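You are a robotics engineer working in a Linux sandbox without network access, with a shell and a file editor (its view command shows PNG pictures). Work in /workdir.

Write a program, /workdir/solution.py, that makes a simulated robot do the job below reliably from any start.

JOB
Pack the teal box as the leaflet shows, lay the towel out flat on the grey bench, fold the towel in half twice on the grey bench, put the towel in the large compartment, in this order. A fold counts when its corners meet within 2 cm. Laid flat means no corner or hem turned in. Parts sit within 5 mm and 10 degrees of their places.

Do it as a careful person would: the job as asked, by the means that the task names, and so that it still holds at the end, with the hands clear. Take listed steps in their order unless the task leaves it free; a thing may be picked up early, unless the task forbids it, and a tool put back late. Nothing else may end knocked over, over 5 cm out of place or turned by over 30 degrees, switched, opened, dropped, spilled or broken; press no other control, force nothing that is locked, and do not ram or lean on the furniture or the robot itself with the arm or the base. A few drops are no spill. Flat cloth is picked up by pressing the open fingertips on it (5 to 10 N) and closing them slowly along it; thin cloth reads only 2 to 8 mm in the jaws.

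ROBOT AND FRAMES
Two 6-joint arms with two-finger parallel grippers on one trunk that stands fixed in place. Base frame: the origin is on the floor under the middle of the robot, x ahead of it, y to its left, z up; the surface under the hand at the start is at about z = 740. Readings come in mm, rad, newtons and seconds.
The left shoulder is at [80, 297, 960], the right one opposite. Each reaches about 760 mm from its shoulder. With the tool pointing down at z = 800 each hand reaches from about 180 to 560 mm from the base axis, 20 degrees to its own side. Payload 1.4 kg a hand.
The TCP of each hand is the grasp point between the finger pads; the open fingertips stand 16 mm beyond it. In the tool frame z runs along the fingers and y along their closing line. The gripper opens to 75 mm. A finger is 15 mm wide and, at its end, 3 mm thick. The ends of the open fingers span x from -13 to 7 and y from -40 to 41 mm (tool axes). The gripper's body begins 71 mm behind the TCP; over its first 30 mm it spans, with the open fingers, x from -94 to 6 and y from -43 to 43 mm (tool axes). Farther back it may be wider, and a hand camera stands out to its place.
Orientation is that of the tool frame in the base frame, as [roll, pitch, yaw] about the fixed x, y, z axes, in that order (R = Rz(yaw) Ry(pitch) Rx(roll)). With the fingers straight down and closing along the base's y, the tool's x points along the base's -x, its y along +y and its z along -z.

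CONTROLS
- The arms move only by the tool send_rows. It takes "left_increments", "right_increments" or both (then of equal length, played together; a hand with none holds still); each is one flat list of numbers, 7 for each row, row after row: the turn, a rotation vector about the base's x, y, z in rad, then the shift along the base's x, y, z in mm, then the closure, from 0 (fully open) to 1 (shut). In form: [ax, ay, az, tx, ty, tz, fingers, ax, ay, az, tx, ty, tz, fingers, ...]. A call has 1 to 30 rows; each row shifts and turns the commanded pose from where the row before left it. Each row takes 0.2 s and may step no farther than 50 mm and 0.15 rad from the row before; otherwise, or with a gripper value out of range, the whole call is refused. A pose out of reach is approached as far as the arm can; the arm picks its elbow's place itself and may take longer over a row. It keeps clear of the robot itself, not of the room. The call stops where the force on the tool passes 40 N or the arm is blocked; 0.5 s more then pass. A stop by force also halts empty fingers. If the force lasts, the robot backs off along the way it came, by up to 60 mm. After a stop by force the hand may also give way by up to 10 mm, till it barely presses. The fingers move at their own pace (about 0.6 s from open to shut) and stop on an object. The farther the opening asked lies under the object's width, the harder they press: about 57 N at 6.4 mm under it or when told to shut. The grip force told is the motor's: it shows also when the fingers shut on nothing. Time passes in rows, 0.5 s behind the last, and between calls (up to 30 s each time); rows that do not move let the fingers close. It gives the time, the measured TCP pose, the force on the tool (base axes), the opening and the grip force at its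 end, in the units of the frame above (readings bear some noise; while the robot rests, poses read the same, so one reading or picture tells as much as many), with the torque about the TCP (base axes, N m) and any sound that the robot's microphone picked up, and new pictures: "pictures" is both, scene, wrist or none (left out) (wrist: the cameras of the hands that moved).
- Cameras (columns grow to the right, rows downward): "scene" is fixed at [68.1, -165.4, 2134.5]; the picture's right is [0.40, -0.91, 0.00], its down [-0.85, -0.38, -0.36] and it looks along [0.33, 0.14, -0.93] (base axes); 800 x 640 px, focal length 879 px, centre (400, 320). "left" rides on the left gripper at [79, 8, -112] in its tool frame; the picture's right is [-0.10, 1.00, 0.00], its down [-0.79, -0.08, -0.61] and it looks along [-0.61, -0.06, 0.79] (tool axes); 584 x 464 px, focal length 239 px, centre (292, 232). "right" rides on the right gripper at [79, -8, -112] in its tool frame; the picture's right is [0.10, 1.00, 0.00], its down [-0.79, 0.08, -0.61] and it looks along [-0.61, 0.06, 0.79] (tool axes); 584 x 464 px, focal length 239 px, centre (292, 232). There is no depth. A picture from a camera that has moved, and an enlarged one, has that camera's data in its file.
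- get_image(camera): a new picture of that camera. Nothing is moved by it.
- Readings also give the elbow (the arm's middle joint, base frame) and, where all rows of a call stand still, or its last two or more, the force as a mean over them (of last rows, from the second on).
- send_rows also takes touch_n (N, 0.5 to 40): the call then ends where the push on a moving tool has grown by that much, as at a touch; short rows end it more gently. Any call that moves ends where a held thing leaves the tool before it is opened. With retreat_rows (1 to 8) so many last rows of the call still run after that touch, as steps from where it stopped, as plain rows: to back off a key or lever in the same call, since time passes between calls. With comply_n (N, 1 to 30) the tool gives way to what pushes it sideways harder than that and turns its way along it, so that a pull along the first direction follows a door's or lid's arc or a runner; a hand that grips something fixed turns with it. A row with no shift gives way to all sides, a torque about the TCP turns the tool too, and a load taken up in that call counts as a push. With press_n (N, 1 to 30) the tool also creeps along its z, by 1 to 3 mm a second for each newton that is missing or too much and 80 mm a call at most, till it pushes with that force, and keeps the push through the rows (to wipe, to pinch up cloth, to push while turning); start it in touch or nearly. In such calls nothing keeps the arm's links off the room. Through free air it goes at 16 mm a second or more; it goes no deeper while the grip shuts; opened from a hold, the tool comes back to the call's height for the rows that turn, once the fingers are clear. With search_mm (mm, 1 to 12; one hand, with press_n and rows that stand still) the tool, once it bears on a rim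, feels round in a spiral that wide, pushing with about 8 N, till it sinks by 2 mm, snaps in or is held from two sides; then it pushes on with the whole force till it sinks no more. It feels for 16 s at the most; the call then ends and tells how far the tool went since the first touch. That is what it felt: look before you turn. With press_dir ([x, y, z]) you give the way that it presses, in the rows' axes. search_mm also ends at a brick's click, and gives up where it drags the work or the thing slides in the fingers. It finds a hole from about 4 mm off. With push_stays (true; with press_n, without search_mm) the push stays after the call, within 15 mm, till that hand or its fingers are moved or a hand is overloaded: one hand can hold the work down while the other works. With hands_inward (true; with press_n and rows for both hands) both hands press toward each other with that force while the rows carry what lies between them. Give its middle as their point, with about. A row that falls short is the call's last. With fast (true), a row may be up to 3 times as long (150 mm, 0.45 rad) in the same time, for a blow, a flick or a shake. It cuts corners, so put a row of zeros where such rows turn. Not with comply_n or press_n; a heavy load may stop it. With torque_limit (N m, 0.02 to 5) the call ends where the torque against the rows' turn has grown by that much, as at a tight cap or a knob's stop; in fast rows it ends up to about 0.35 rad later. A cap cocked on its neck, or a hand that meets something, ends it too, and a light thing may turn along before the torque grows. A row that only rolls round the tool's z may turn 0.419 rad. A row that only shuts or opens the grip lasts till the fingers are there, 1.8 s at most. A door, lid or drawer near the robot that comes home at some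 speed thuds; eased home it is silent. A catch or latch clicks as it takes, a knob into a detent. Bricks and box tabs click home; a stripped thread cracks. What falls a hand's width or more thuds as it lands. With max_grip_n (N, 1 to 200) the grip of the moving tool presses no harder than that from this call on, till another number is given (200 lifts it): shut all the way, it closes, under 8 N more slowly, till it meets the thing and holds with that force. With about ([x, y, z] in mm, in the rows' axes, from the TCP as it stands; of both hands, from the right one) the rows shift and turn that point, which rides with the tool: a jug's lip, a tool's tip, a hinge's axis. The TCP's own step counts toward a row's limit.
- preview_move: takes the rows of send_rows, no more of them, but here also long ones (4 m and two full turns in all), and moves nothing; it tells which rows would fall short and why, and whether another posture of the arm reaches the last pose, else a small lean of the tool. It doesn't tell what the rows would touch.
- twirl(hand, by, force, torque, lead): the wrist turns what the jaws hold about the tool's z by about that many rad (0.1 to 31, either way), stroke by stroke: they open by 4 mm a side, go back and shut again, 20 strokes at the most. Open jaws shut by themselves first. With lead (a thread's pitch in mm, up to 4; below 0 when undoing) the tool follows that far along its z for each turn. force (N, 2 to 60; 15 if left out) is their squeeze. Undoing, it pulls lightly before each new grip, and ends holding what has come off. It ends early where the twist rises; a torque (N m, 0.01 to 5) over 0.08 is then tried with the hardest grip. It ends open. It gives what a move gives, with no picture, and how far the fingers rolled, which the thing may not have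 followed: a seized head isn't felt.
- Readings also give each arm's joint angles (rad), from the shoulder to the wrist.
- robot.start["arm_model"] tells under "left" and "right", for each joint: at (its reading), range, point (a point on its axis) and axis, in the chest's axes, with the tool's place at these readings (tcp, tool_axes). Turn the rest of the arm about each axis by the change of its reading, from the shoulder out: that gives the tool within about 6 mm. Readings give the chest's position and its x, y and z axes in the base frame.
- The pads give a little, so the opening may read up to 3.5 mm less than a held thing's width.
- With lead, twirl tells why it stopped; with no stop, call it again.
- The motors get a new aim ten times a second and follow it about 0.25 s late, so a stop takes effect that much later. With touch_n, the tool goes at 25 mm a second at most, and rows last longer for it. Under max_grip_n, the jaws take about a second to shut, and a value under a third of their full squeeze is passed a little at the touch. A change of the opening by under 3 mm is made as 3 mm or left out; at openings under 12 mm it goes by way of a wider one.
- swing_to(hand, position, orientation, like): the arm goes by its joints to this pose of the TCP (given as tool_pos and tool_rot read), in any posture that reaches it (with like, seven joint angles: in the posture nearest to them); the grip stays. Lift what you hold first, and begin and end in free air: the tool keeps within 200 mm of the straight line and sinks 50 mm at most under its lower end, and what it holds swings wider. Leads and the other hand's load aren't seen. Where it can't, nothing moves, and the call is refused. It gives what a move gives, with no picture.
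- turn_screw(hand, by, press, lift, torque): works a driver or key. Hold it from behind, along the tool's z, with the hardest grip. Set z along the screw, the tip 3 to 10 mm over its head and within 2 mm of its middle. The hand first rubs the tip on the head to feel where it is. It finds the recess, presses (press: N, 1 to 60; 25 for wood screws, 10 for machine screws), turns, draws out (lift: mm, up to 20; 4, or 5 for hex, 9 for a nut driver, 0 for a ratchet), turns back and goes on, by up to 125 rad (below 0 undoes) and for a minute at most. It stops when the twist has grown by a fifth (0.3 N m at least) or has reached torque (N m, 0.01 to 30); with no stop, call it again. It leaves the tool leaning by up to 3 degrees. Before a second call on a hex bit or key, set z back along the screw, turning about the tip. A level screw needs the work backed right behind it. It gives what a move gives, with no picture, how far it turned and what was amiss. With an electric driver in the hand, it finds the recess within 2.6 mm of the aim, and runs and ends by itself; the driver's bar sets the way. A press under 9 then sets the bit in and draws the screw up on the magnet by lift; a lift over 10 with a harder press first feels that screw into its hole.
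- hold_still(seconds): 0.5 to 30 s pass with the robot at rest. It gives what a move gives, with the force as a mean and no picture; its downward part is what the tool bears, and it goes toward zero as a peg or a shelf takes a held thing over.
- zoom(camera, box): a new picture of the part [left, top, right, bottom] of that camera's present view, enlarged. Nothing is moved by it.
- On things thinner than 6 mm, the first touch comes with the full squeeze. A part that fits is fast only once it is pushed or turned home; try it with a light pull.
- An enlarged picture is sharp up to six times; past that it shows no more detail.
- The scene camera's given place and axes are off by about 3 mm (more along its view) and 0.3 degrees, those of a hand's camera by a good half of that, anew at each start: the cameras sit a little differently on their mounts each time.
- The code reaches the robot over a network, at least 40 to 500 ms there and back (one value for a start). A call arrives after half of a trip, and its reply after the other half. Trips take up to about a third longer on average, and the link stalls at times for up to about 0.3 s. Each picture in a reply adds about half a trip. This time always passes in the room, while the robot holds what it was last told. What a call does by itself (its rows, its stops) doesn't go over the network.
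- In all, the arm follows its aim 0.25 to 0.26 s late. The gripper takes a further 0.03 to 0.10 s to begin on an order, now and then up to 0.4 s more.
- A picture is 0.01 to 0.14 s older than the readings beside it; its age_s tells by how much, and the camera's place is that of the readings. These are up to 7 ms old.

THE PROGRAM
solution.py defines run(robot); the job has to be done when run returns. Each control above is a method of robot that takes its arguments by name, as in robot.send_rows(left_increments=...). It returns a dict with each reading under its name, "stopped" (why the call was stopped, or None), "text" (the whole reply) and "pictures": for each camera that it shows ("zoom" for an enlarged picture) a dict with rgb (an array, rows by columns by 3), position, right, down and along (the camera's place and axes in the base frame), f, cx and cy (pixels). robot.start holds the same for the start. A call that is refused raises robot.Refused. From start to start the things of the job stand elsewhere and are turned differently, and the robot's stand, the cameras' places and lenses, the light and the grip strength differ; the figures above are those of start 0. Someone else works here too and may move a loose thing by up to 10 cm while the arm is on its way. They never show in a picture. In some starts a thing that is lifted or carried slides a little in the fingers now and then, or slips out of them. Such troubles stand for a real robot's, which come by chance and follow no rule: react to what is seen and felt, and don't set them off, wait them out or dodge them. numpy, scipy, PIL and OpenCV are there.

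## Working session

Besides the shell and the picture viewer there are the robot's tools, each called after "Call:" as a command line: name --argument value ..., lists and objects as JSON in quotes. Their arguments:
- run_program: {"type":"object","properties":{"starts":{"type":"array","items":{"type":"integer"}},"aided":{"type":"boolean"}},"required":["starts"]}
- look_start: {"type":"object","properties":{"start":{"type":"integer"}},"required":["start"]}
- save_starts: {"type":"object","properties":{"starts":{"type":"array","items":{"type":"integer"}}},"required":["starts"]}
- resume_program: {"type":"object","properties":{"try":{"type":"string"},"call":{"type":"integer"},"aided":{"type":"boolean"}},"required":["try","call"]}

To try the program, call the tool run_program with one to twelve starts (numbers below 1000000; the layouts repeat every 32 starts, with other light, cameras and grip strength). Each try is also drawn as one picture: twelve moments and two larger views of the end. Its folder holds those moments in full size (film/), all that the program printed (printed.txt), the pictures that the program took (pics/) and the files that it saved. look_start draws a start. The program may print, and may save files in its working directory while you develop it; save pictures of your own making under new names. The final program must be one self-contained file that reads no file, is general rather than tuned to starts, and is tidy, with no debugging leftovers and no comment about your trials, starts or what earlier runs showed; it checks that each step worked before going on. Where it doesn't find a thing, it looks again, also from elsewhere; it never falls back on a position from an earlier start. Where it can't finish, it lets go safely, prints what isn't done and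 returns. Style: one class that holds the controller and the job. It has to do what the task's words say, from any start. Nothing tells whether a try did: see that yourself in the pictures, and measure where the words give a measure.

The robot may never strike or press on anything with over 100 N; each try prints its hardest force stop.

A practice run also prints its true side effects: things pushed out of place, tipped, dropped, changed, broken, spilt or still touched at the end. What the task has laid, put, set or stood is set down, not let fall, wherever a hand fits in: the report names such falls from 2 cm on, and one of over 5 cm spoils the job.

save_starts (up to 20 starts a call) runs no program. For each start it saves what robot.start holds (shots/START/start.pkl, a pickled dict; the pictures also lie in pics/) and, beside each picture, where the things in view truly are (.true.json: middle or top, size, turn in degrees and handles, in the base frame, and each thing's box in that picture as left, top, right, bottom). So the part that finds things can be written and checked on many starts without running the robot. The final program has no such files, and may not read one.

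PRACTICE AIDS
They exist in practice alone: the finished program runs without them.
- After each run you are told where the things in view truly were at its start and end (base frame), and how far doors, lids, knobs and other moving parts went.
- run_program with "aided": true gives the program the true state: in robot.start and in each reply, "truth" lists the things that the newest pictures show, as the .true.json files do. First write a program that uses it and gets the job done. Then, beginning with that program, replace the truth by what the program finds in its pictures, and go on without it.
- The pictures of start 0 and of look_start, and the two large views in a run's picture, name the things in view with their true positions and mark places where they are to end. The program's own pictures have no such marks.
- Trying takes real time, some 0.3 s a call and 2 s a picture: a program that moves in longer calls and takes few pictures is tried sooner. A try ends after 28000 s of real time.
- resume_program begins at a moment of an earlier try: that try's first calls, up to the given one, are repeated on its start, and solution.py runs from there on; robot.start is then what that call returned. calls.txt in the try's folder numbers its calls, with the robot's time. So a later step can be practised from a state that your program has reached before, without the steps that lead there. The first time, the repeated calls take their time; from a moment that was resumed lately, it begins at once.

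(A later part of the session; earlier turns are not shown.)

View /workdir/dev/sheet0.jpg

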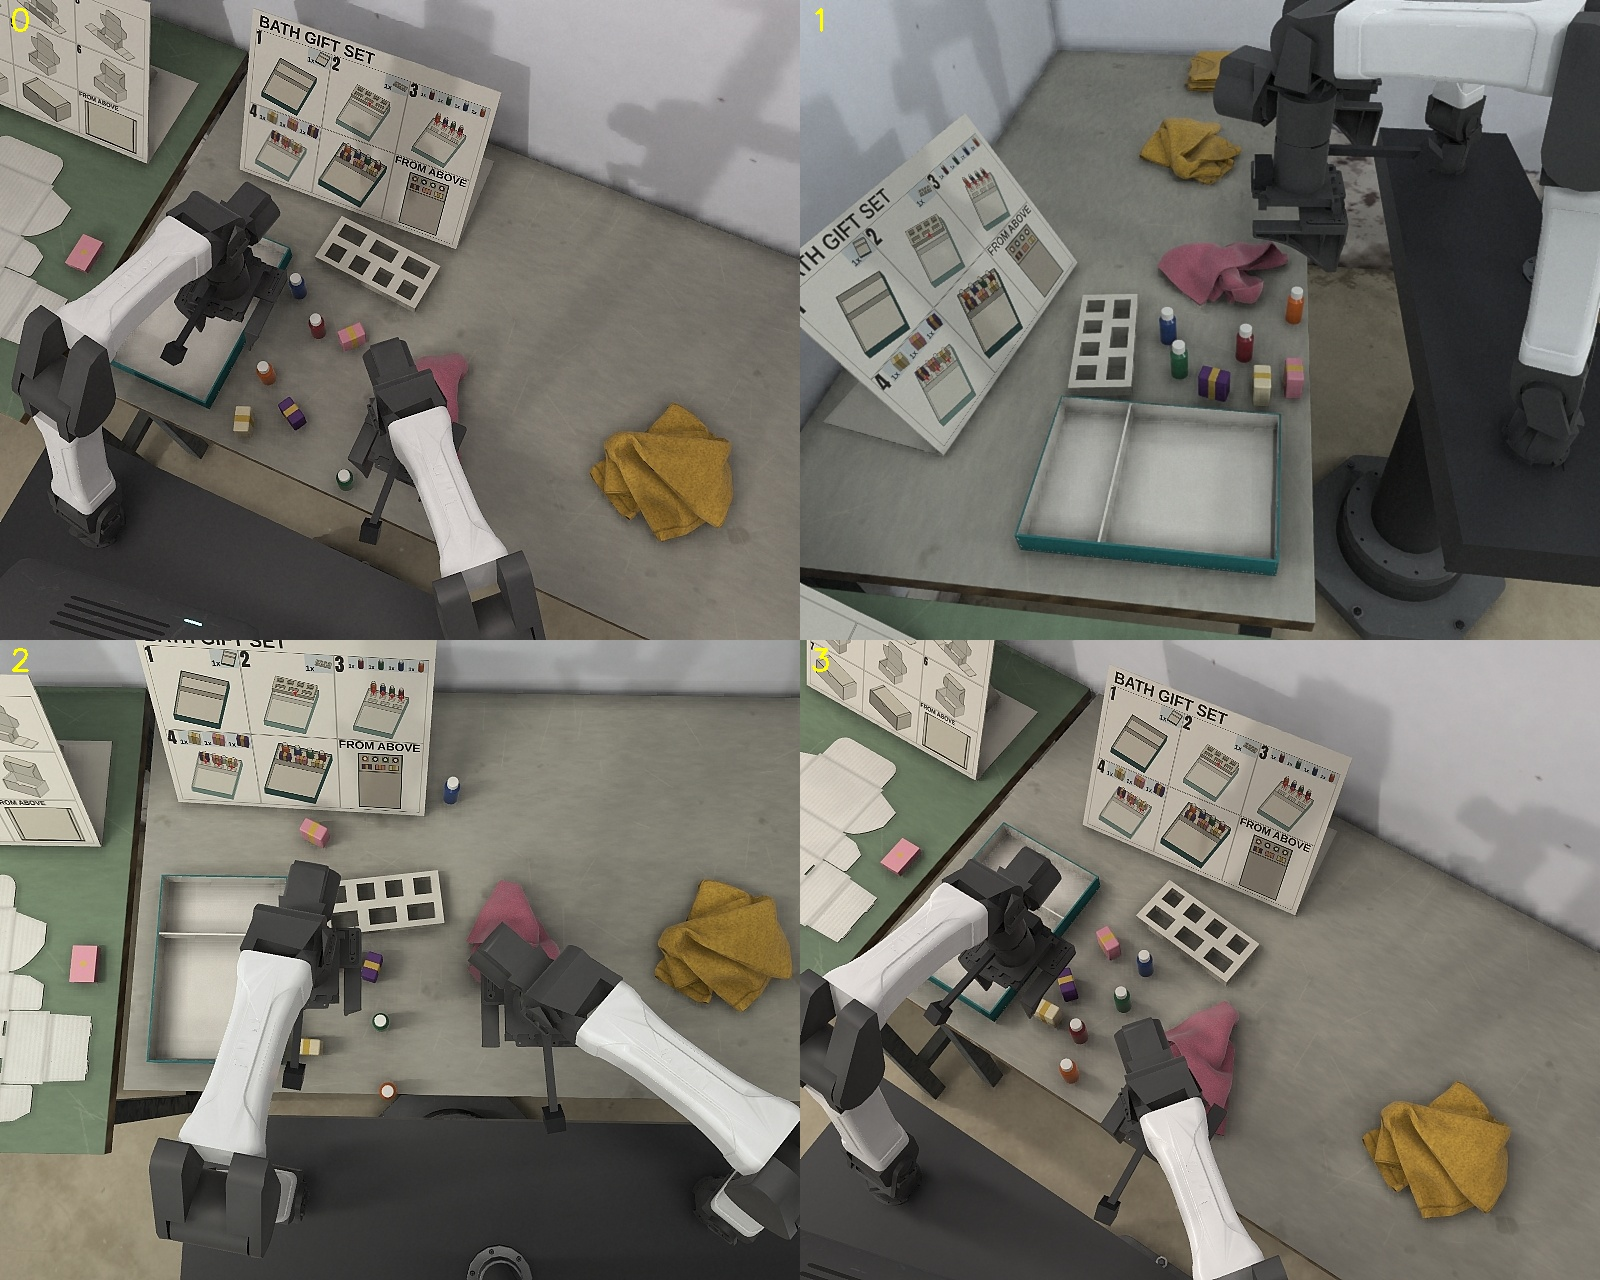

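View /workdir/dev/sheet28.jpg

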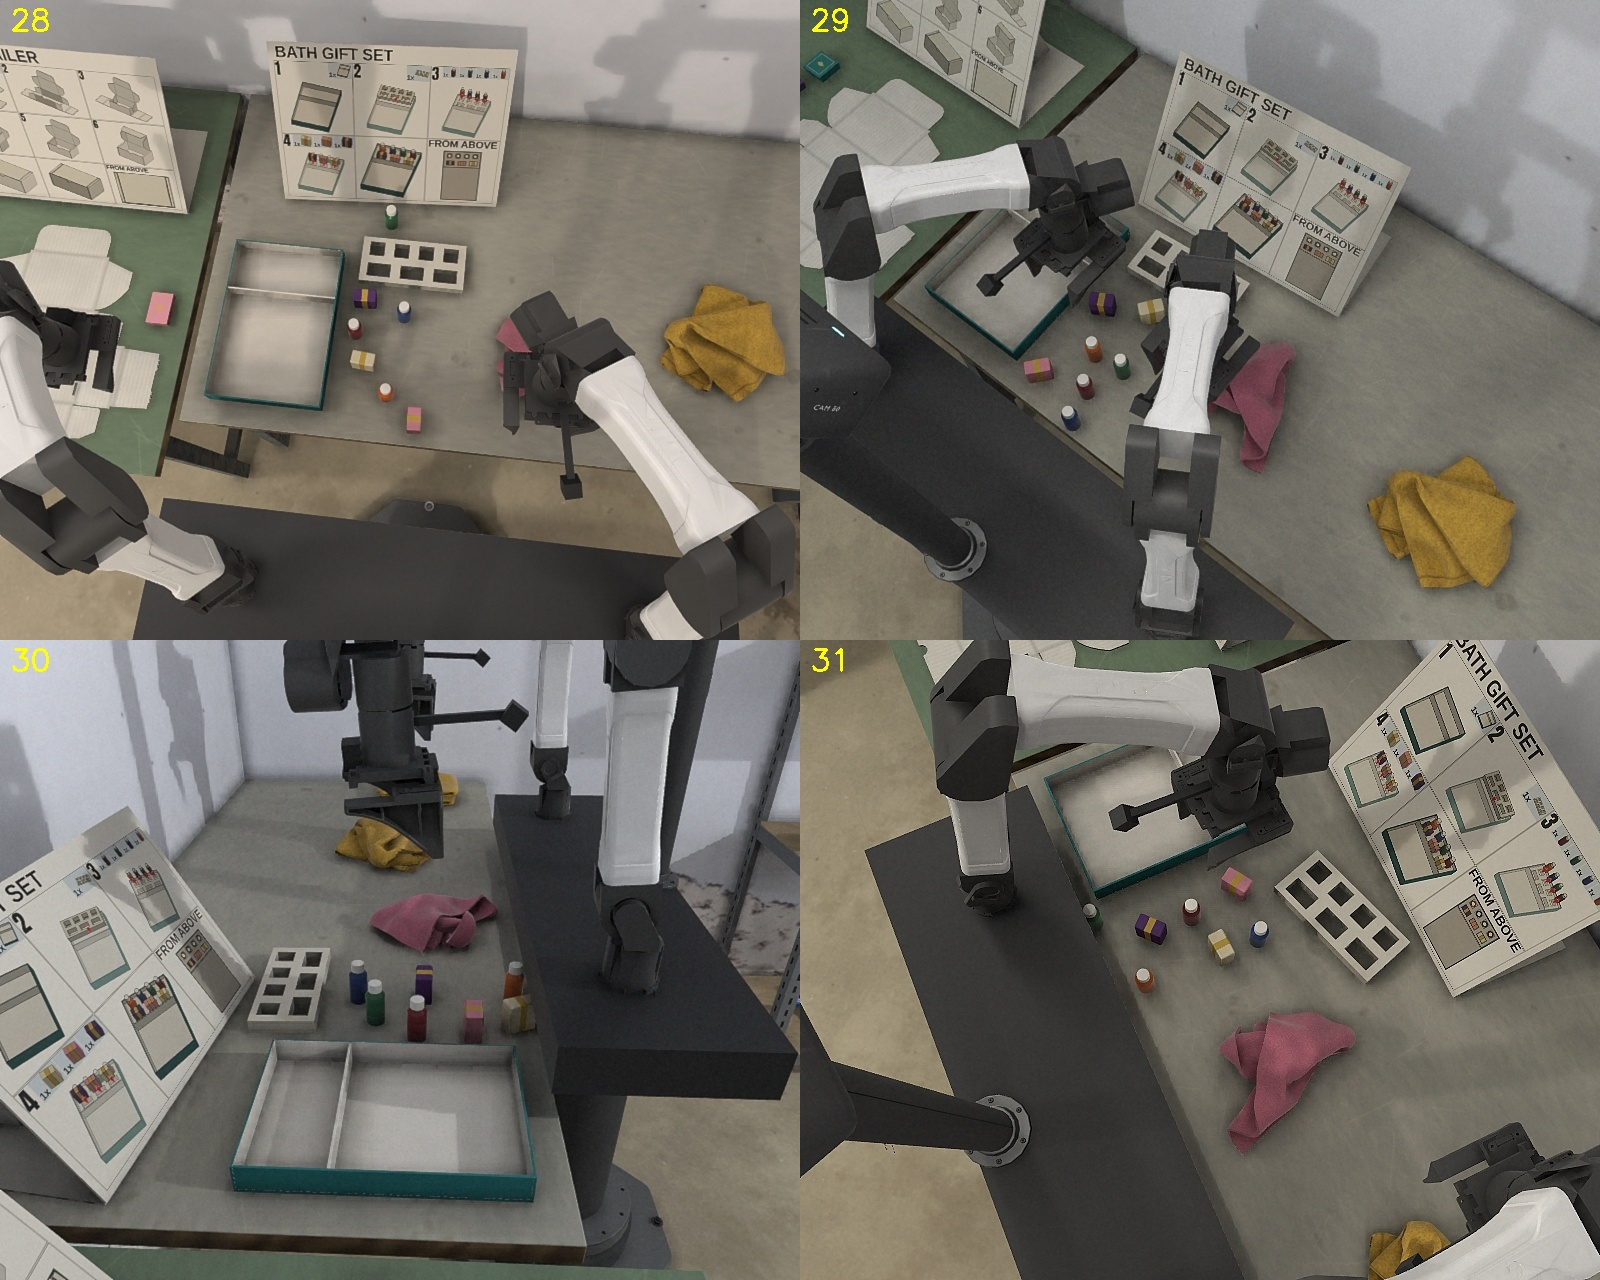

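View /workdir/dev/sheet8.jpg

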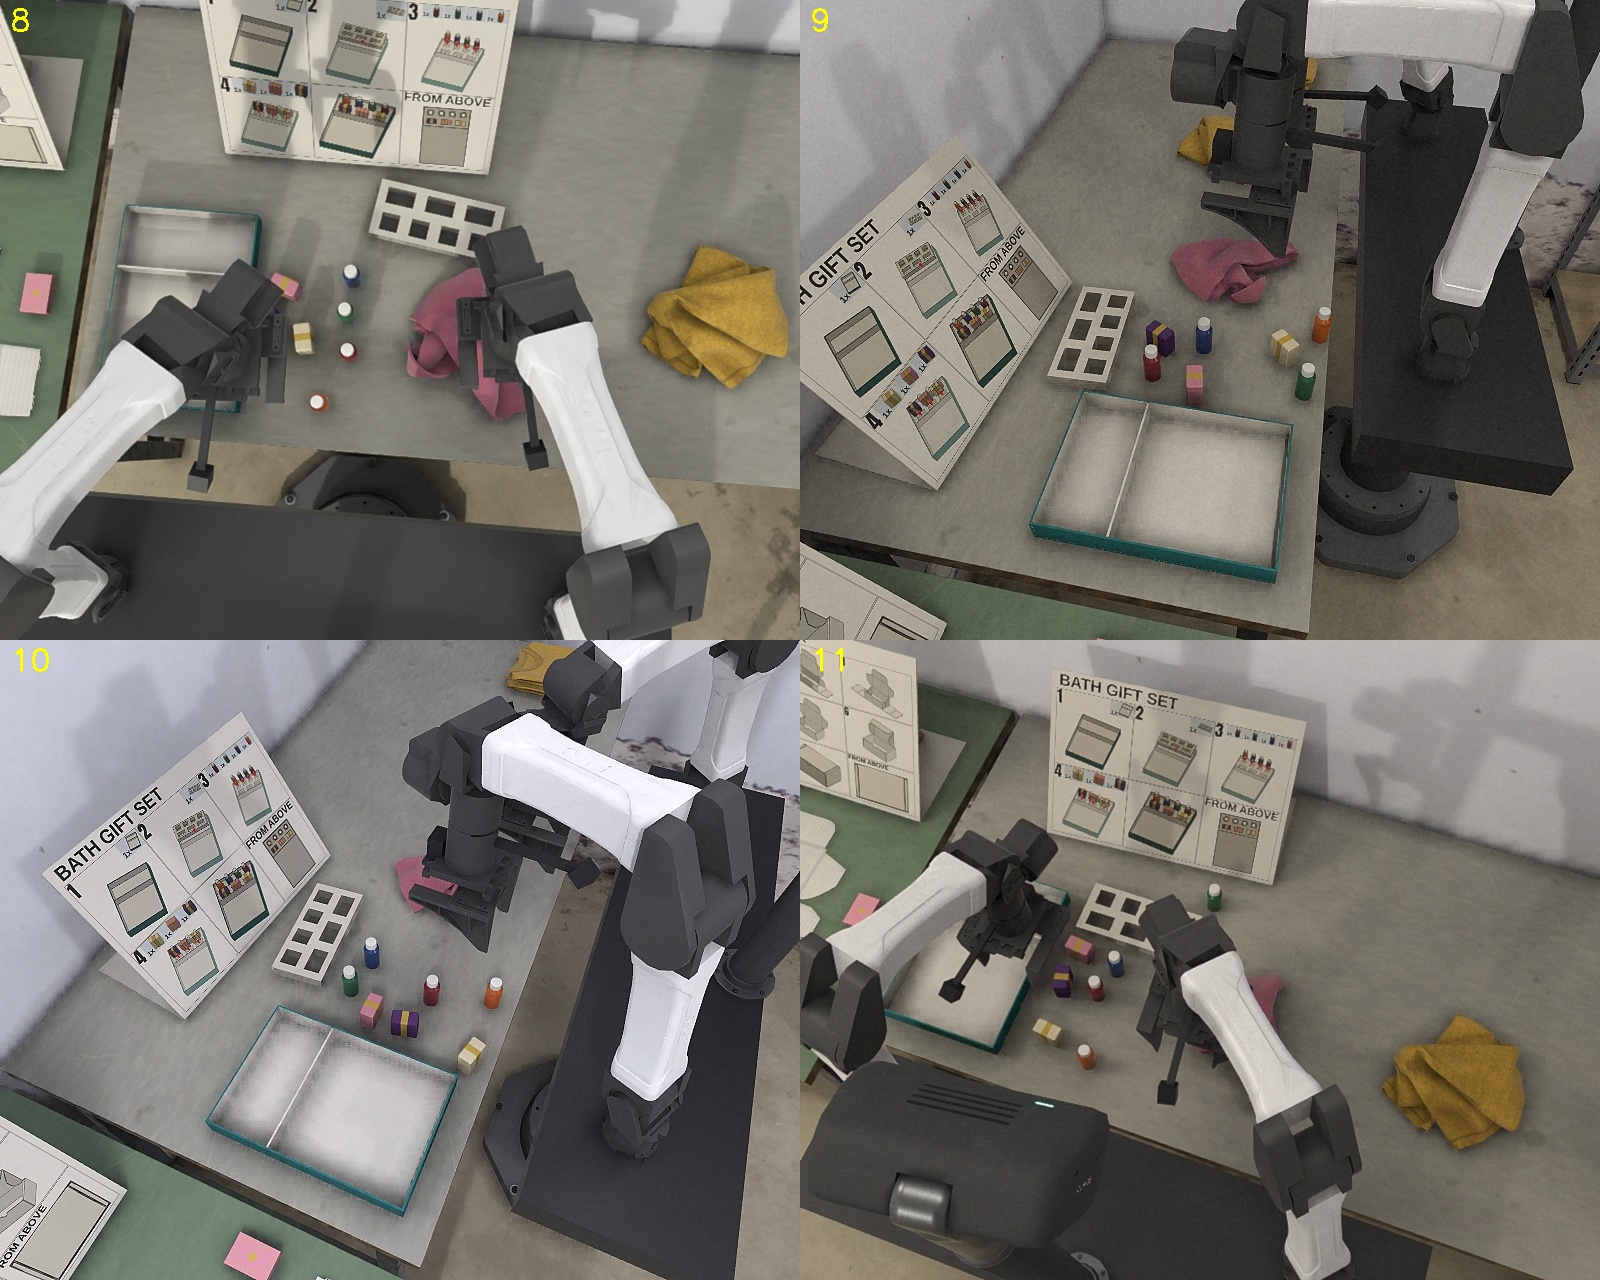

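```bash
cd /workdir; cat > solution.py <<'E'
import numpy as np, cv2, time, os, sys
def run(robot):
    print(sys.version, os.getcwd(), dir(robot))
    r=robot.zoom(camera='scene',box=[230,0,510,250]); print(r['text']); print({k:v for k,v in r['pictures']['zoom'].items() if k!='rgb'}, r['pictures']['zoom']['rgb'].shape)
    r=robot.zoom(camera='scene',box=[380,140,490,250])
    r=robot.zoom(camera='scene',box=[390,70,510,170])
    r=robot.zoom(camera='scene',box=[240,95,400,215])
    r=robot.zoom(camera='scene',box=[305,205,450,320])
    r=robot.send_rows(left_increments=[0,0,0,-10,40,10,0]*8,right_increments=[0,0,0,0,-45,10,0]*8,pictures='both')
    print(r['text']); print(r.keys()); print(r.get('truth'))
    r=robot.zoom(camera='scene',box=[100,200,480,500])
    r=robot.zoom(camera='scene',box=[350,320,510,480])
    r=robot.zoom(camera='scene',box=[220,330,340,450])
    r=robot.preview_move(left_increments=[0,0,0,400,-200,-200,0]); print(r)
    r=robot.hold_still(seconds=1); print(r['text'])
    r=robot.get_image(camera='left'); print(r['text'],r.keys())
E
```

```text
(no output)
```

Call:
run_program --starts '[0]' --aided true

```text
start 0: the program ran to its end; ended at 7 s after 12 calls; force stops 0; side effects: none; picture: runs/004_start0/film.png
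truly, at the start (base frame, mm): foam inlay middle [635.0, 134.0, 750.0], turned 85.0 degrees; orange lotion bottle middle [376.0, 214.0, 772.0], turned 136.0 degrees; blue lotion bottle middle [534.0, 235.0, 772.0], turned -24.0 degrees; green lotion bottle middle [272.0, 22.0, 772.0], turned -104.0 degrees; red lotion bottle middle [483.0, 174.0, 772.0], turned 137.0 degrees; purple wrapped soap middle [333.0, 145.0, 762.0], turned 62.0 degrees; pink wrapped soap middle [491.0, 114.0, 762.0], turned 138.0 degrees; cream wrapped soap middle [290.0, 210.0, 762.0], turned 22.0 degrees; towel middle [428.0, -43.0, 762.0], its own corners [[413.0, 33.0, 766.0], [473.0, -33.0, 743.0], [455.0, 34.0, 743.0], [333.0, -156.0, 744.0]], 27% lying open; grey bench top [595.0, -230.0, 740.0], turned -90.0 degrees; large compartment top [392.0, 380.0, 744.0], turned -90.0 degrees; teal box middle [440.0, 380.0, 758.0], turned -90.0 degrees; pink sample box middle [445.0, 605.0, 748.0], turned 0.0 degrees; white mailer right inner wall middle [310.0, 621.0, 741.0], turned to 0.0 degrees (shut 90.0, open 0.0)
truly, at the end (base frame, mm): foam inlay middle [635.0, 134.0, 750.0], turned 85.0 degrees; orange lotion bottle middle [376.0, 214.0, 772.0], turned 136.0 degrees; blue lotion bottle middle [534.0, 235.0, 772.0], turned -24.0 degrees; green lotion bottle middle [272.0, 22.0, 772.0], turned -104.0 degrees; red lotion bottle middle [483.0, 174.0, 772.0], turned 137.0 degrees; purple wrapped soap middle [333.0, 145.0, 762.0], turned 62.0 degrees; pink wrapped soap middle [491.0, 114.0, 762.0], turned 138.0 degrees; cream wrapped soap middle [290.0, 210.0, 762.0], turned 22.0 degrees; towel middle [428.0, -43.0, 762.0], its own corners [[413.0, 33.0, 766.0], [473.0, -33.0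, 743.0], [455.0, 34.0, 743.0], [333.0, -156.0, 744.0]], 27% lying open; grey bench top [595.0, -230.0, 740.0], turned -90.0 degrees; large compartment top [392.0, 380.0, 744.0], turned -90.0 degrees; white mailer right inner wall middle [310.0, 621.0, 741.0], turned to 0.0 degrees (shut 90.0, open 0.0); white mailer right wall top middle [310.0, 655.0, 741.0], turned to 0.0 degrees (shut 90.0, open 0.0); pink sample box middle [445.0, 605.0, 748.0], turned 0.0 degrees; teal box middle [440.0, 380.0, 758.0], turned -90.0 degrees; white mailer right outer wall middle [310.0, 690.0, 741.0], turned to -0.0 degrees (shut 90.0, open 0.0)
truly, parts that move: white mailer right inner wall turns from 90 (shut) to 0 (open) degrees: 0 at the start, 0 to 0 on the way, 0 at the end; white mailer right wall top turns from 90 (shut) to 0 (open) degrees: 0 at the start, 0 to 0 on the way, 0 at the end; white mailer right outer wall turns from 90 (shut) to 0 (open) degrees: -0 at the start, -0 to -0 on the way, -0 at the end
, 'centre': [491.0, 114.0, 762.0], 'size': [42.0, 24.0, 44.0], 'yaw': 138.0, 'tilt': 0, 'foot_top_z': [740.0, 784.0]}, {'name': 'cream wrapped soap', 'centre': [290.0, 210.0, 762.0], 'size': [42.0, 24.0, 44.0], 'yaw': 22.0, 'tilt': 0, 'foot_top_z': [740.0, 784.0]}, {'name': 'towel', 'centre': [428.0, -43.0, 762.0], 'corners': [[365.0, 23.0, 766.0], [333.0, -156.0, 744.0], [538.0, -64.0, 750.0], [455.0, 34.0, 743.0]], 'top_z': 795.0, 'own_corners': [[413.0, 33.0, 766.0], [473.0, -33.0, 743.0], [455.0, 34.0, 743.0], [333.0, -156.0, 744.0]], 'lies_open': 0.27}, {'name': 'grey bench', 'top': [595.0, -230.0, 740.0], 'size': [1500.0, 680.0], 'yaw': -90.0}, {'name': 'large compartment', 'top': [392.0, 380.0, 744.0], 'size': [198.0, 198.0], 'yaw': -90.0}, {'name': 'white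 mailer right inner wall', 'centre': [310.0, 621.0, 741.0], 'handles': [[310.0, 598.0, 741.0]], 'moves': 'turns', 'axis': [-1.0, 0.0, 0.0], 'pivot': [310.0, 652.0, 741.0], 'now': 0.0, 'shut_open': [90.0, 0.0]}, {'name': 'white mailer right wall top', 'centre': [310.0, 655.0, 741.0], 'moves': 'turns', 'axis': [-1.0, 0.0, 0.0], 'pivot': [310.0, 659.0, 741.0], 'now': 0.0, 'shut_open': [90.0, 0.0]}, {'name': 'pink sample box', 'centre': [445.0, 605.0, 748.0], 'size': [60.0, 40.0, 17.0], 'yaw': 0.0, 'tilt': 0, 'foot_top_z': [740.0, 757.0]}, {'name': 'teal box', 'centre': [440.0, 380.0, 758.0], 'size': [206.0, 302.0, 36.0], 'yaw': -90.0, 'tilt': 0, 'foot_top_z': [740.0, 776.0]}, {'name': 'white mailer right outer wall', 'centre': [310.0, 690.0, 741.0], 'moves': 'turns', 'axis': [-1.0, 0.0, 0.0], 'pivot': [310.0, 722.0, 741.0], 'now': -0.0, 'shut_open': [90.0, 0.0]}], 'pictures': {}}
t: 6.7
left_tool_pos: [292.7, 508.1, 1021.9]
left_tool_rot: [3.135, 0.009, -3.136]
left_ft_force: [-2.2, -2.6, -1.4]
left_mean force: [-1.51, -1.12, -1.18]
left_torque: [-0.01, -0.04, 0.03]
left_width: 74.9
left_gripper_force: 0.0
left_joint angles: [-0.646, 0.293, 0.0, 1.318, 1.518, 1.573, -0.639]
left_elbow: [136.9, 358.0, 1213.1]
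right_tool_pos: [266.4, -377.7, 1023.0]
right_tool_rot: [-3.119, 0.012, -3.136]
right_ft_force: [-0.7, 0.9, -2.1]
right_mean force: [-1.44, 0.49, -1.39]
right_torque: [-0.01, 0.0, -0.05]
right_width: 74.9
right_gripper_force: 0.0
right_joint angles: [-0.29, -0.044, 0.0, 1.695, 1.471, 1.588, -0.295]
right_elbow: [68.2, -302.2, 1224.0]
chest position: [-0.1, 0.1, 960.0]
chest axes: [[1.0, 0.0, 0.0], [0.0, 1.0, 0.0], [0.0, 0.0, 1.0]]
taken dict_keys(['stopped', 'text', 'taken', 'truth', 'pictures'])
```

```bash
cd /workdir/runs/004_start0; ls . pics film; cat calls.txt; cut -c1-600 printed.txt | head -80
```

```text
.:
calls.txt
film
film.png
pics
printed.txt
solution.py

film:
00_0s.png
01_0s.png
02_0s.png
03_4s.png
04_4s.png
05_4s.png
06_4s.png
07_4s.png
08_4s.png
09_7s.png
10_7s.png
11_7s.png

pics:
000_left.json
000_left.png
000_right.json
000_right.png
000_scene.json
000_scene.png
001_zoom.json
001_zoom.png
002_zoom.json
002_zoom.png
003_zoom.json
003_zoom.png
004_zoom.json
004_zoom.png
005_zoom.json
005_zoom.png
006_left.json
006_left.png
006_right.json
006_right.png
006_scene.json
006_scene.png
007_zoom.json
007_zoom.png
008_zoom.json
008_zoom.png
009_zoom.json
009_zoom.png
012_left.json
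012_left.png
1 0.1 s zoom
2 0.4 s zoom
3 0.7 s zoom
4 1.1 s zoom
5 1.4 s zoom
6 3.7 s send_rows
7 4.2 s zoom
8 4.5 s zoom
9 4.8 s zoom
10 5.0 s preview_move
11 6.7 s hold_still
12 6.9 s get_image
3.13.15 (main, Aug  5 2026, 12:25:43) [GCC 15.3.0] /workdir/runs/004_start0 ['Refused', '__class__', '__delattr__', '__dict__', '__dir__', '__doc__', '__eq__', '__firstlineno__', '__format__', '__ge__', '__getattr__', '__getattribute__', '__getstate__', '__gt__', '__hash__', '__init__', '__init_subclass__', '__le__', '__lt__', '__module__', '__ne__', '__new__', '__reduce__', '__reduce_ex__', '__repr__', '__setattr__', '__sizeof__', '__static_attributes__', '__str__', '__subclasshook__', '__weakref__', '_answer', '_n', 'start']
2.56 times; it has an f, cx and cy of its own
{'position': array([  68.1, -165.4, 2134.5]), 'right': array([ 0.4047, -0.9144,  0.    ]), 'down': array([-0.8542, -0.3781, -0.3568]), 'along': array([ 0.3263,  0.1444, -0.9342]), 'f': 2250.7, 'cx': 476.8, 'cy': 819.2, 'age_s': 0.019} (640, 800, 3)
t: 3.7
left_tool_pos: [292.7, 507.6, 1021.8]
left_tool_rot: [3.134, 0.007, -3.131]
left_ft_force: [-2.7, -1.1, -0.6]
left_torque: [0.03, -0.04, 0.03]
left_width: 74.9
left_gripper_force: 0.1
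left_joint angles: [-0.644, 0.293, 0.0, 1.319, 1.518, 1.573, -0.634]
left_elbow: [136.9, 358.0, 1213.1]
left hand out of reach, approached as far as the arm can: row 7 (row 7: joint 4 at its end (1 is at the shoulder); short by 11.0 mm and 0.0 rad)
right_tool_pos: [267.0, -377.5, 1022.7]
right_tool_rot: [-3.117, 0.016, 3.135]
right_ft_force: [-1.5, 0.0, -0.3]
right_torque: [-0.03, -0.02, 0.0]
right_width: 74.9
right_gripper_force: 0.1
right_joint angles: [-0.288, -0.044, 0.0, 1.696, 1.468, 1.59, -0.283]
right_elbow: [68.2, -302.2, 1224.0]
left joints allow a turn about the tool's z of: [1.396, -0.349]
right joints allow a turn about the tool's z of: [2.443, -1.745]
chest position: [-0.1, 0.1, 960.0]
chest axes: [[1.0, 0.0, 0.0], [0.0, 1.0, 0.0], [0.0, 0.0, 1.0]]
dict_keys(['stopped', 'text', 't', 'left_tool_pos', 'left_tool_rot', 'left_ft_force', 'left_torque', 'left_width', 'left_gripper_force', 'left_joint angles', 'left_elbow', 'left hand out of reach, approached as far as the arm can', 'right_tool_pos', 'right_tool_rot', 'right_ft_force', 'right_torque', 'right_width', 'right_gripper_force', 'right_joint angles', 'right_elbow', "left joints allow a turn about the tool's z of", "right joints allow a turn about the tool's z of", 'chest position', 'chest axes', 'truth', 'pictures'])
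[{'name': 'foam inlay', 'centre': [635.0, 134.0, 750.0], 'size': [197.0, 90.0, 20.0], 'yaw': 85.0, 'tilt': 0, 'foot_top_z': [740.0, 760.0]}, {'name': 'orange lotion bottle', 'centre': [376.0, 214.0, 772.0], 'size': [26.0, 26.0, 64.0], 'yaw': 136.0, 'tilt': 0, 'foot_top_z': [740.0, 804.0]}, {'name': 'blue lotion bottle', 'centre': [534.0, 235.0, 772.0], 'size': [26.0, 26.0, 64.0], 'yaw': -24.0, 'tilt': 0, 'foot_top_z': [740.0, 804.0]}, {'name': 'green lotion bottle', 'centre': [272.0, 22.0, 772.0], 'size': [26.0, 26.0, 64.0], 'yaw': -104.0, 'tilt': 0, 'foot_top_z': [740.0, 804.0]}, {'name': 're
{'stopped': None, 'text': 'left hand would fall short: row 1 (row 1: joint 4 at its end (1 is at the shoulder); short by 252.0 mm and 0.0 rad; no clear posture reaches the last pose from here)', 'left hand would fall short': 'row 1 (row 1: joint 4 at its end (1 is at the shoulder); short by 252.0 mm and 0.0 rad; no clear posture reaches the last pose from here)', 'truth': [{'name': 'foam inlay', 'centre': [635.0, 134.0, 750.0], 'size': [197.0, 90.0, 20.0], 'yaw': 85.0, 'tilt': 0, 'foot_top_z': [740.0, 760.0]}, {'name': 'orange lotion bottle', 'centre': [376.0, 214.0, 772.0], 'size': [26.0, 26.
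t: 6.7
left_tool_pos: [292.7, 508.1, 1021.9]
left_tool_rot: [3.135, 0.009, -3.136]
left_ft_force: [-2.2, -2.6, -1.4]
left_mean force: [-1.51, -1.12, -1.18]
left_torque: [-0.01, -0.04, 0.03]
left_width: 74.9
left_gripper_force: 0.0
left_joint angles: [-0.646, 0.293, 0.0, 1.318, 1.518, 1.573, -0.639]
left_elbow: [136.9, 358.0, 1213.1]
right_tool_pos: [266.4, -377.7, 1023.0]
right_tool_rot: [-3.119, 0.012, -3.136]
right_ft_force: [-0.7, 0.9, -2.1]
right_mean force: [-1.44, 0.49, -1.39]
right_torque: [-0.01, 0.0, -0.05]
right_width: 74.9
right_gripper_force: 0.0
right_joint angles: [-0.29, -0.044, 0.0, 1.695, 1.471, 1.588, -0.295]
right_elbow: [68.2, -302.2, 1224.0]
chest position: [-0.1, 0.1, 960.0]
chest axes: [[1.0, 0.0, 0.0], [0.0, 1.0, 0.0], [0.0, 0.0, 1.0]]
taken dict_keys(['stopped', 'text', 'taken', 'truth', 'pictures'])
```

View /workdir/runs/004_start0/pics/001_zoom.png

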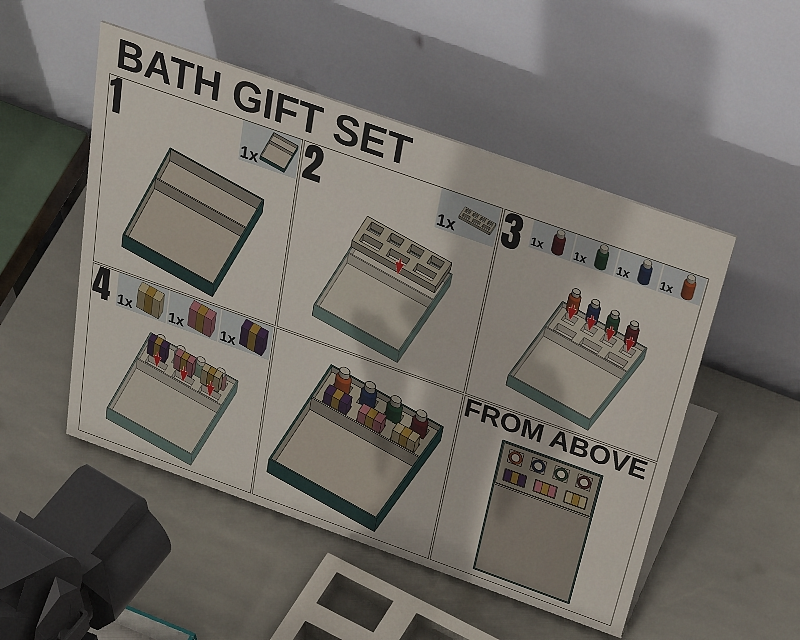

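View /workdir/runs/004_start0/pics/002_zoom.png

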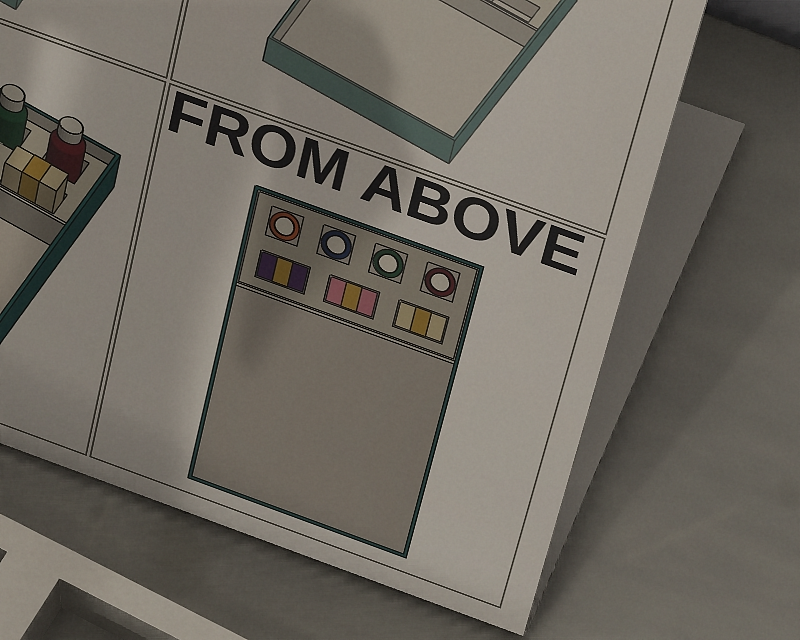

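View /workdir/runs/004_start0/pics/007_zoom.png

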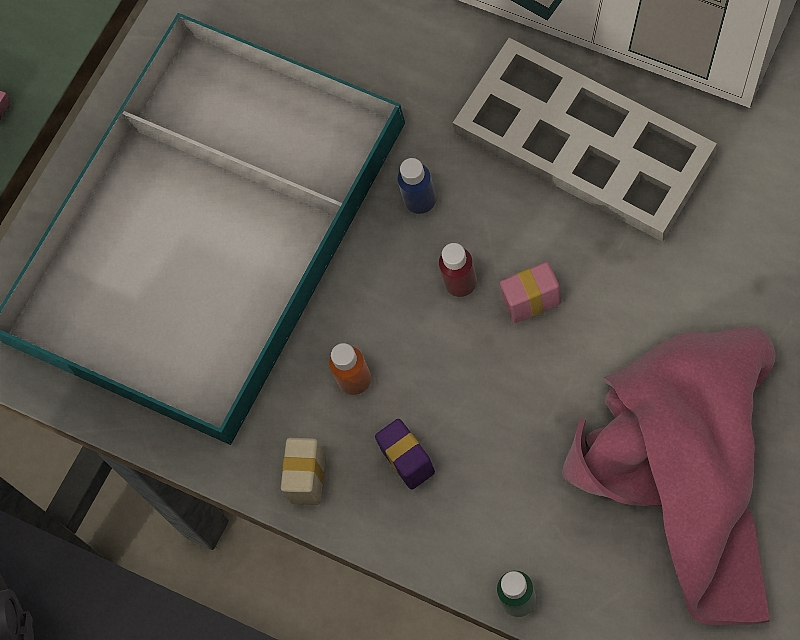

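View /workdir/runs/004_start0/pics/008_zoom.png

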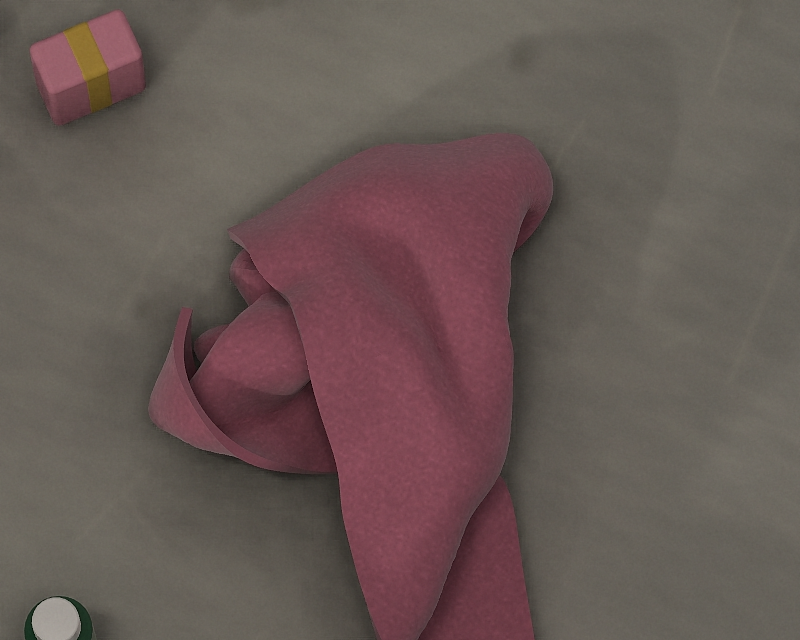

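View /workdir/runs/004_start0/pics/005_zoom.png

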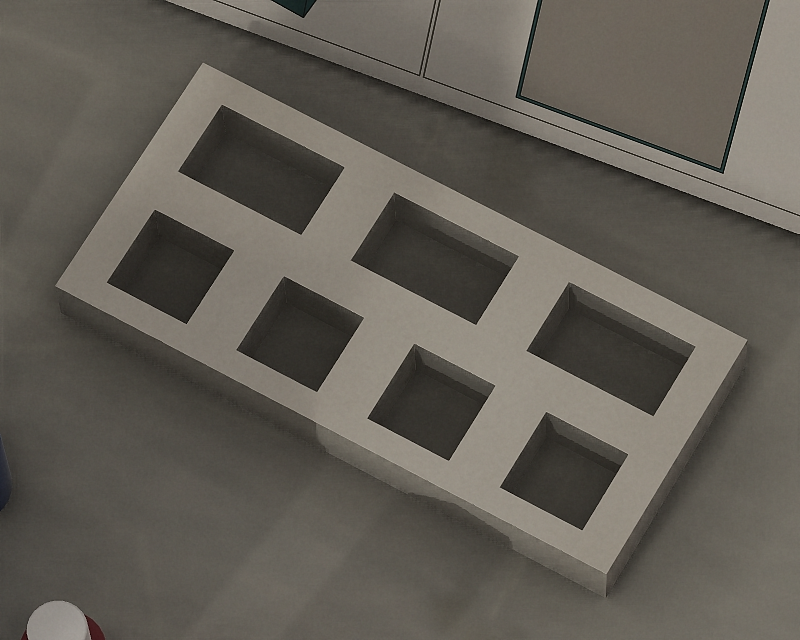

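View /workdir/runs/004_start0/film.png

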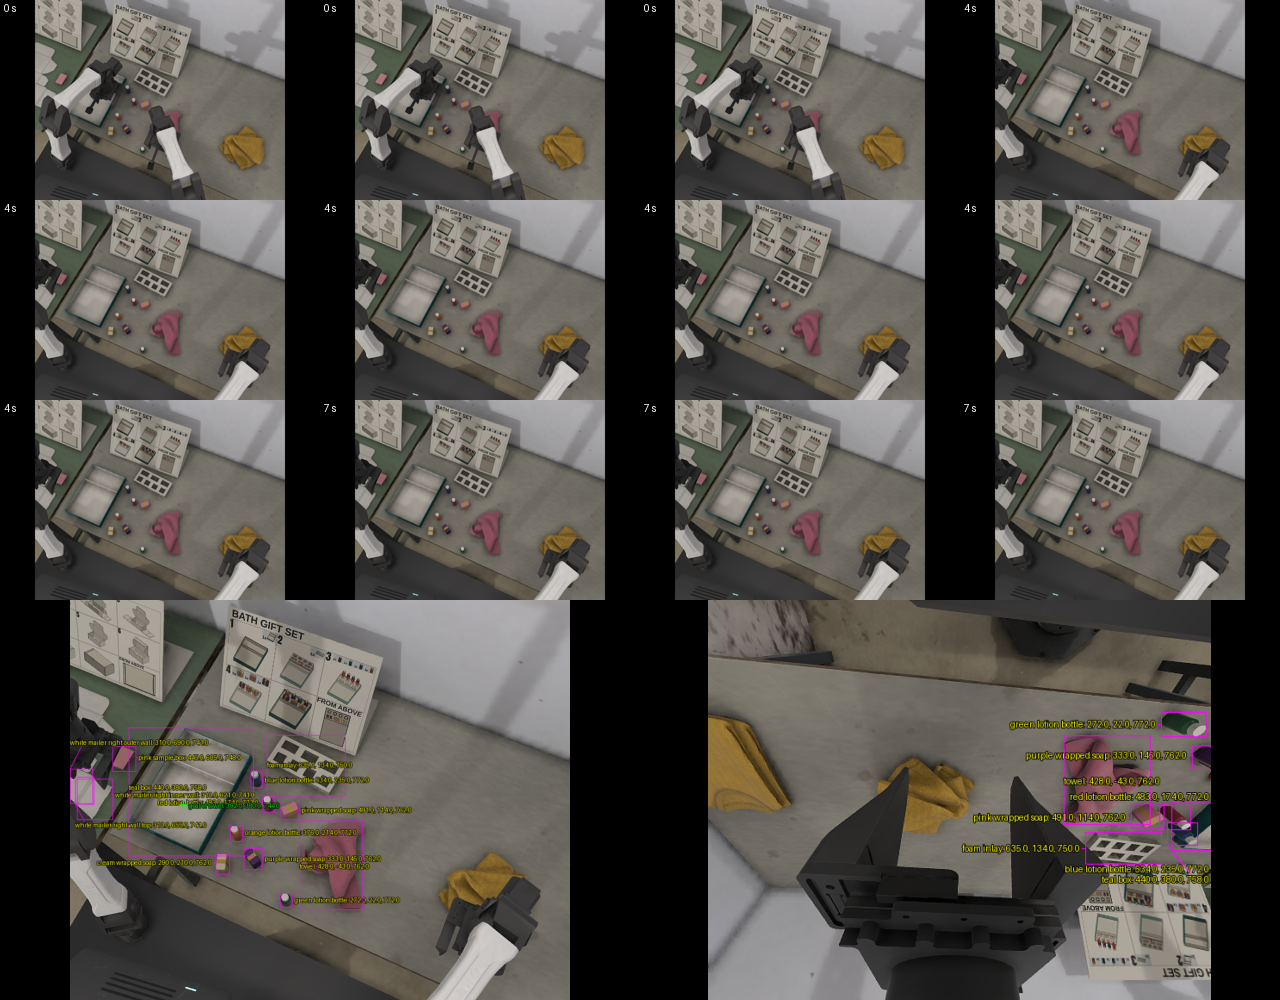

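```bash
cd /workdir; cat > dev/u.py <<'E'
import cv2,json,pickle,numpy as np
def load(path):
    p=json.load(open(path.replace('.png','.json')))
    for k in('position','right','down','along'): p[k]=np.array(p[k])
    p['rgb']=cv2.imread(path)[:,:,::-1].copy(); return p
def proj(p,X):
    d=np.asarray(X,float)-p['position']; z=d@p['along']
    return np.stack([p['cx']+p['f']*(d@p['right'])/z,p['cy']+p['f']*(d@p['down'])/z],-1)
def back(p,uv,z):
    uv=np.asarray(uv,float)
    d=p['along']+((uv[...,0:1]-p['cx'])*p['right']+(uv[...,1:2]-p['cy'])*p['down'])/p['f']
    return p['position']+d*((z-p['position'][2])/d[...,2:3])
def start(s): return pickle.load(open(f'/workdir/shots/{s}/start.pkl','rb'))
def truth(s):
    T={}
    for c in ('scene','left','right'):
        for t in json.load(open(f'/workdir/shots/{s}/pics/000_{c}.true.json'))['things']: T[t['name']]=t
    return T
np.set_printoptions(precision=2,suppress=True,linewidth=160)
E
cd dev; python3 - <<'E'
from u import *
p=load('../runs/004_start0/pics/005_zoom.png')
g=cv2.cvtColor(p['rgb'],cv2.COLOR_RGB2GRAY)
pts=np.array([[203,63],[747,340],[607,574],[55,286], [222,105],[344,167],[302,234],[179,171],[395,193],[518,256],[476,324],[352,260],[570,283],[695,347],[654,415],[527,350],[156,210],[234,250],[187,324],[108,282],[285,277],[364,317],[318,391],[237,349],[415,344],[495,386],[450,460],[368,418],[548,412],[628,454],[584,529],[501,486]],np.float32)
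cv2.cornerSubPix(g,pts,(4,4),(-1,-1),(3,30,.01))
X=back(p,pts,760)[:,:2]
c=X[:4].mean(0); e=(X[0]-X[1]+X[3]-X[2]); e/=np.linalg.norm(e); n=np.array([e[1],-e[0]])
print(c,np.degrees(np.arctan2(e[1],e[0])))
L=np.stack([(X-c)@e,(X-c)@n],1)
for k in range(0,32,4):
    q=L[k:k+4]; print(q.mean(0), (q[0,0]+q[3,0]-q[1,0]-q[2,0])/2,(q[0,1]+q[1,1]-q[2,1]-q[3,1])/2)
# hand camera error from the true boxes
from scipy.optimize import least_squares
from scipy.spatial.transform import Rotation as Ro
for s in range(12):
    S=start(s)
    for c in('scene','left','right'):
        p=S['pictures'][c]; T=json.load(open(f'../shots/{s}/pics/000_{c}.true.json'))['things']
        P=[];U=[]
        for t in T:
            if ('bottle' in t['name'] or 'soap' in t['name']) and 'box' in t:
                b=t['box']
                if b[0]<1 or b[1]<1 or b[2]>p['rgb'].shape[1]-2: continue
                P.append(t['centre']);U.append([(b[0]+b[2])/2,(b[1]+b[3])/2])
        if len(P)>2: print(s,c,len(P),np.median(np.array(U)-proj(p,P),0),end=' | ')
    print()
E
```

```text
[631.47 126.11] 84.3988067622868
[0. 0.] 196.7633427116029 89.97980518855759
[63.01 21.44] 44.91481179286418 26.916674625917373
[ 0.06 21.53] 45.03909758451727 26.981737391933713
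[-62.92  21.58] 45.014712290329776 26.929596735077766
[ 70.56 -21.54] 28.903099462720892 28.93847013930319
[ 23.56 -21.47] 28.9310706974169 28.996724418459277
[-23.41 -21.44] 28.939513088466715 29.00661318238099
[-70.39 -21.43] 28.94113602271483 28.959258039870768
0 scene 7 [2.66 3.95] | 0 left 7 [-2.44  4.86] | 0 right 4 [5.49 3.3 ] | 
1 scene 7 [-4.11 -0.95] | 1 left 7 [1.31 4.11] | 1 right 6 [-9.72 -2.99] | 
2 scene 6 [ 0.17 -6.26] | 2 left 5 [-3.5 -0.3] | 2 right 6 [ 7.09 -2.46] | 
3 scene 7 [-2.92  0.75] | 3 left 7 [ 1.34 -3.91] | 3 right 4 [-20.05 -15.51] | 
4 scene 7 [-0.03 -3.26] | 4 left 6 [ 3.58 -9.49] | 4 right 7 [-21.95  -1.68] | 
5 scene 7 [-2.6  -1.62] | 5 left 7 [-0.39 -4.15] | 5 right 6 [ 5.94 14.09] | 
6 scene 7 [0.8 3.3] | 6 left 7 [-1.94 16.27] | 6 right 7 [-10.76 -17.01] | 
7 scene 7 [-0.91  2.05] | 7 left 7 [-1.61 -2.06] | 7 right 5 [11.23 -9.95] | 
8 scene 7 [-3.55  0.97] | 8 left 7 [ 1.99 -9.04] | 8 right 7 [-1.43 21.79] | 
9 scene 7 [-5.88  3.97] | 9 left 7 [-1.18 -5.71] | 9 right 6 [19.98  9.85] | 
10 scene 7 [-1.51 -0.83] | 10 left 7 [-18.77   6.31] | 10 right 5 [-12.69  -8.93] | 
11 scene 7 [2.37 0.8 ] | 11 left 6 [ 1.32 -5.63] | 11 right 7 [-2.8  -4.47] | 
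```

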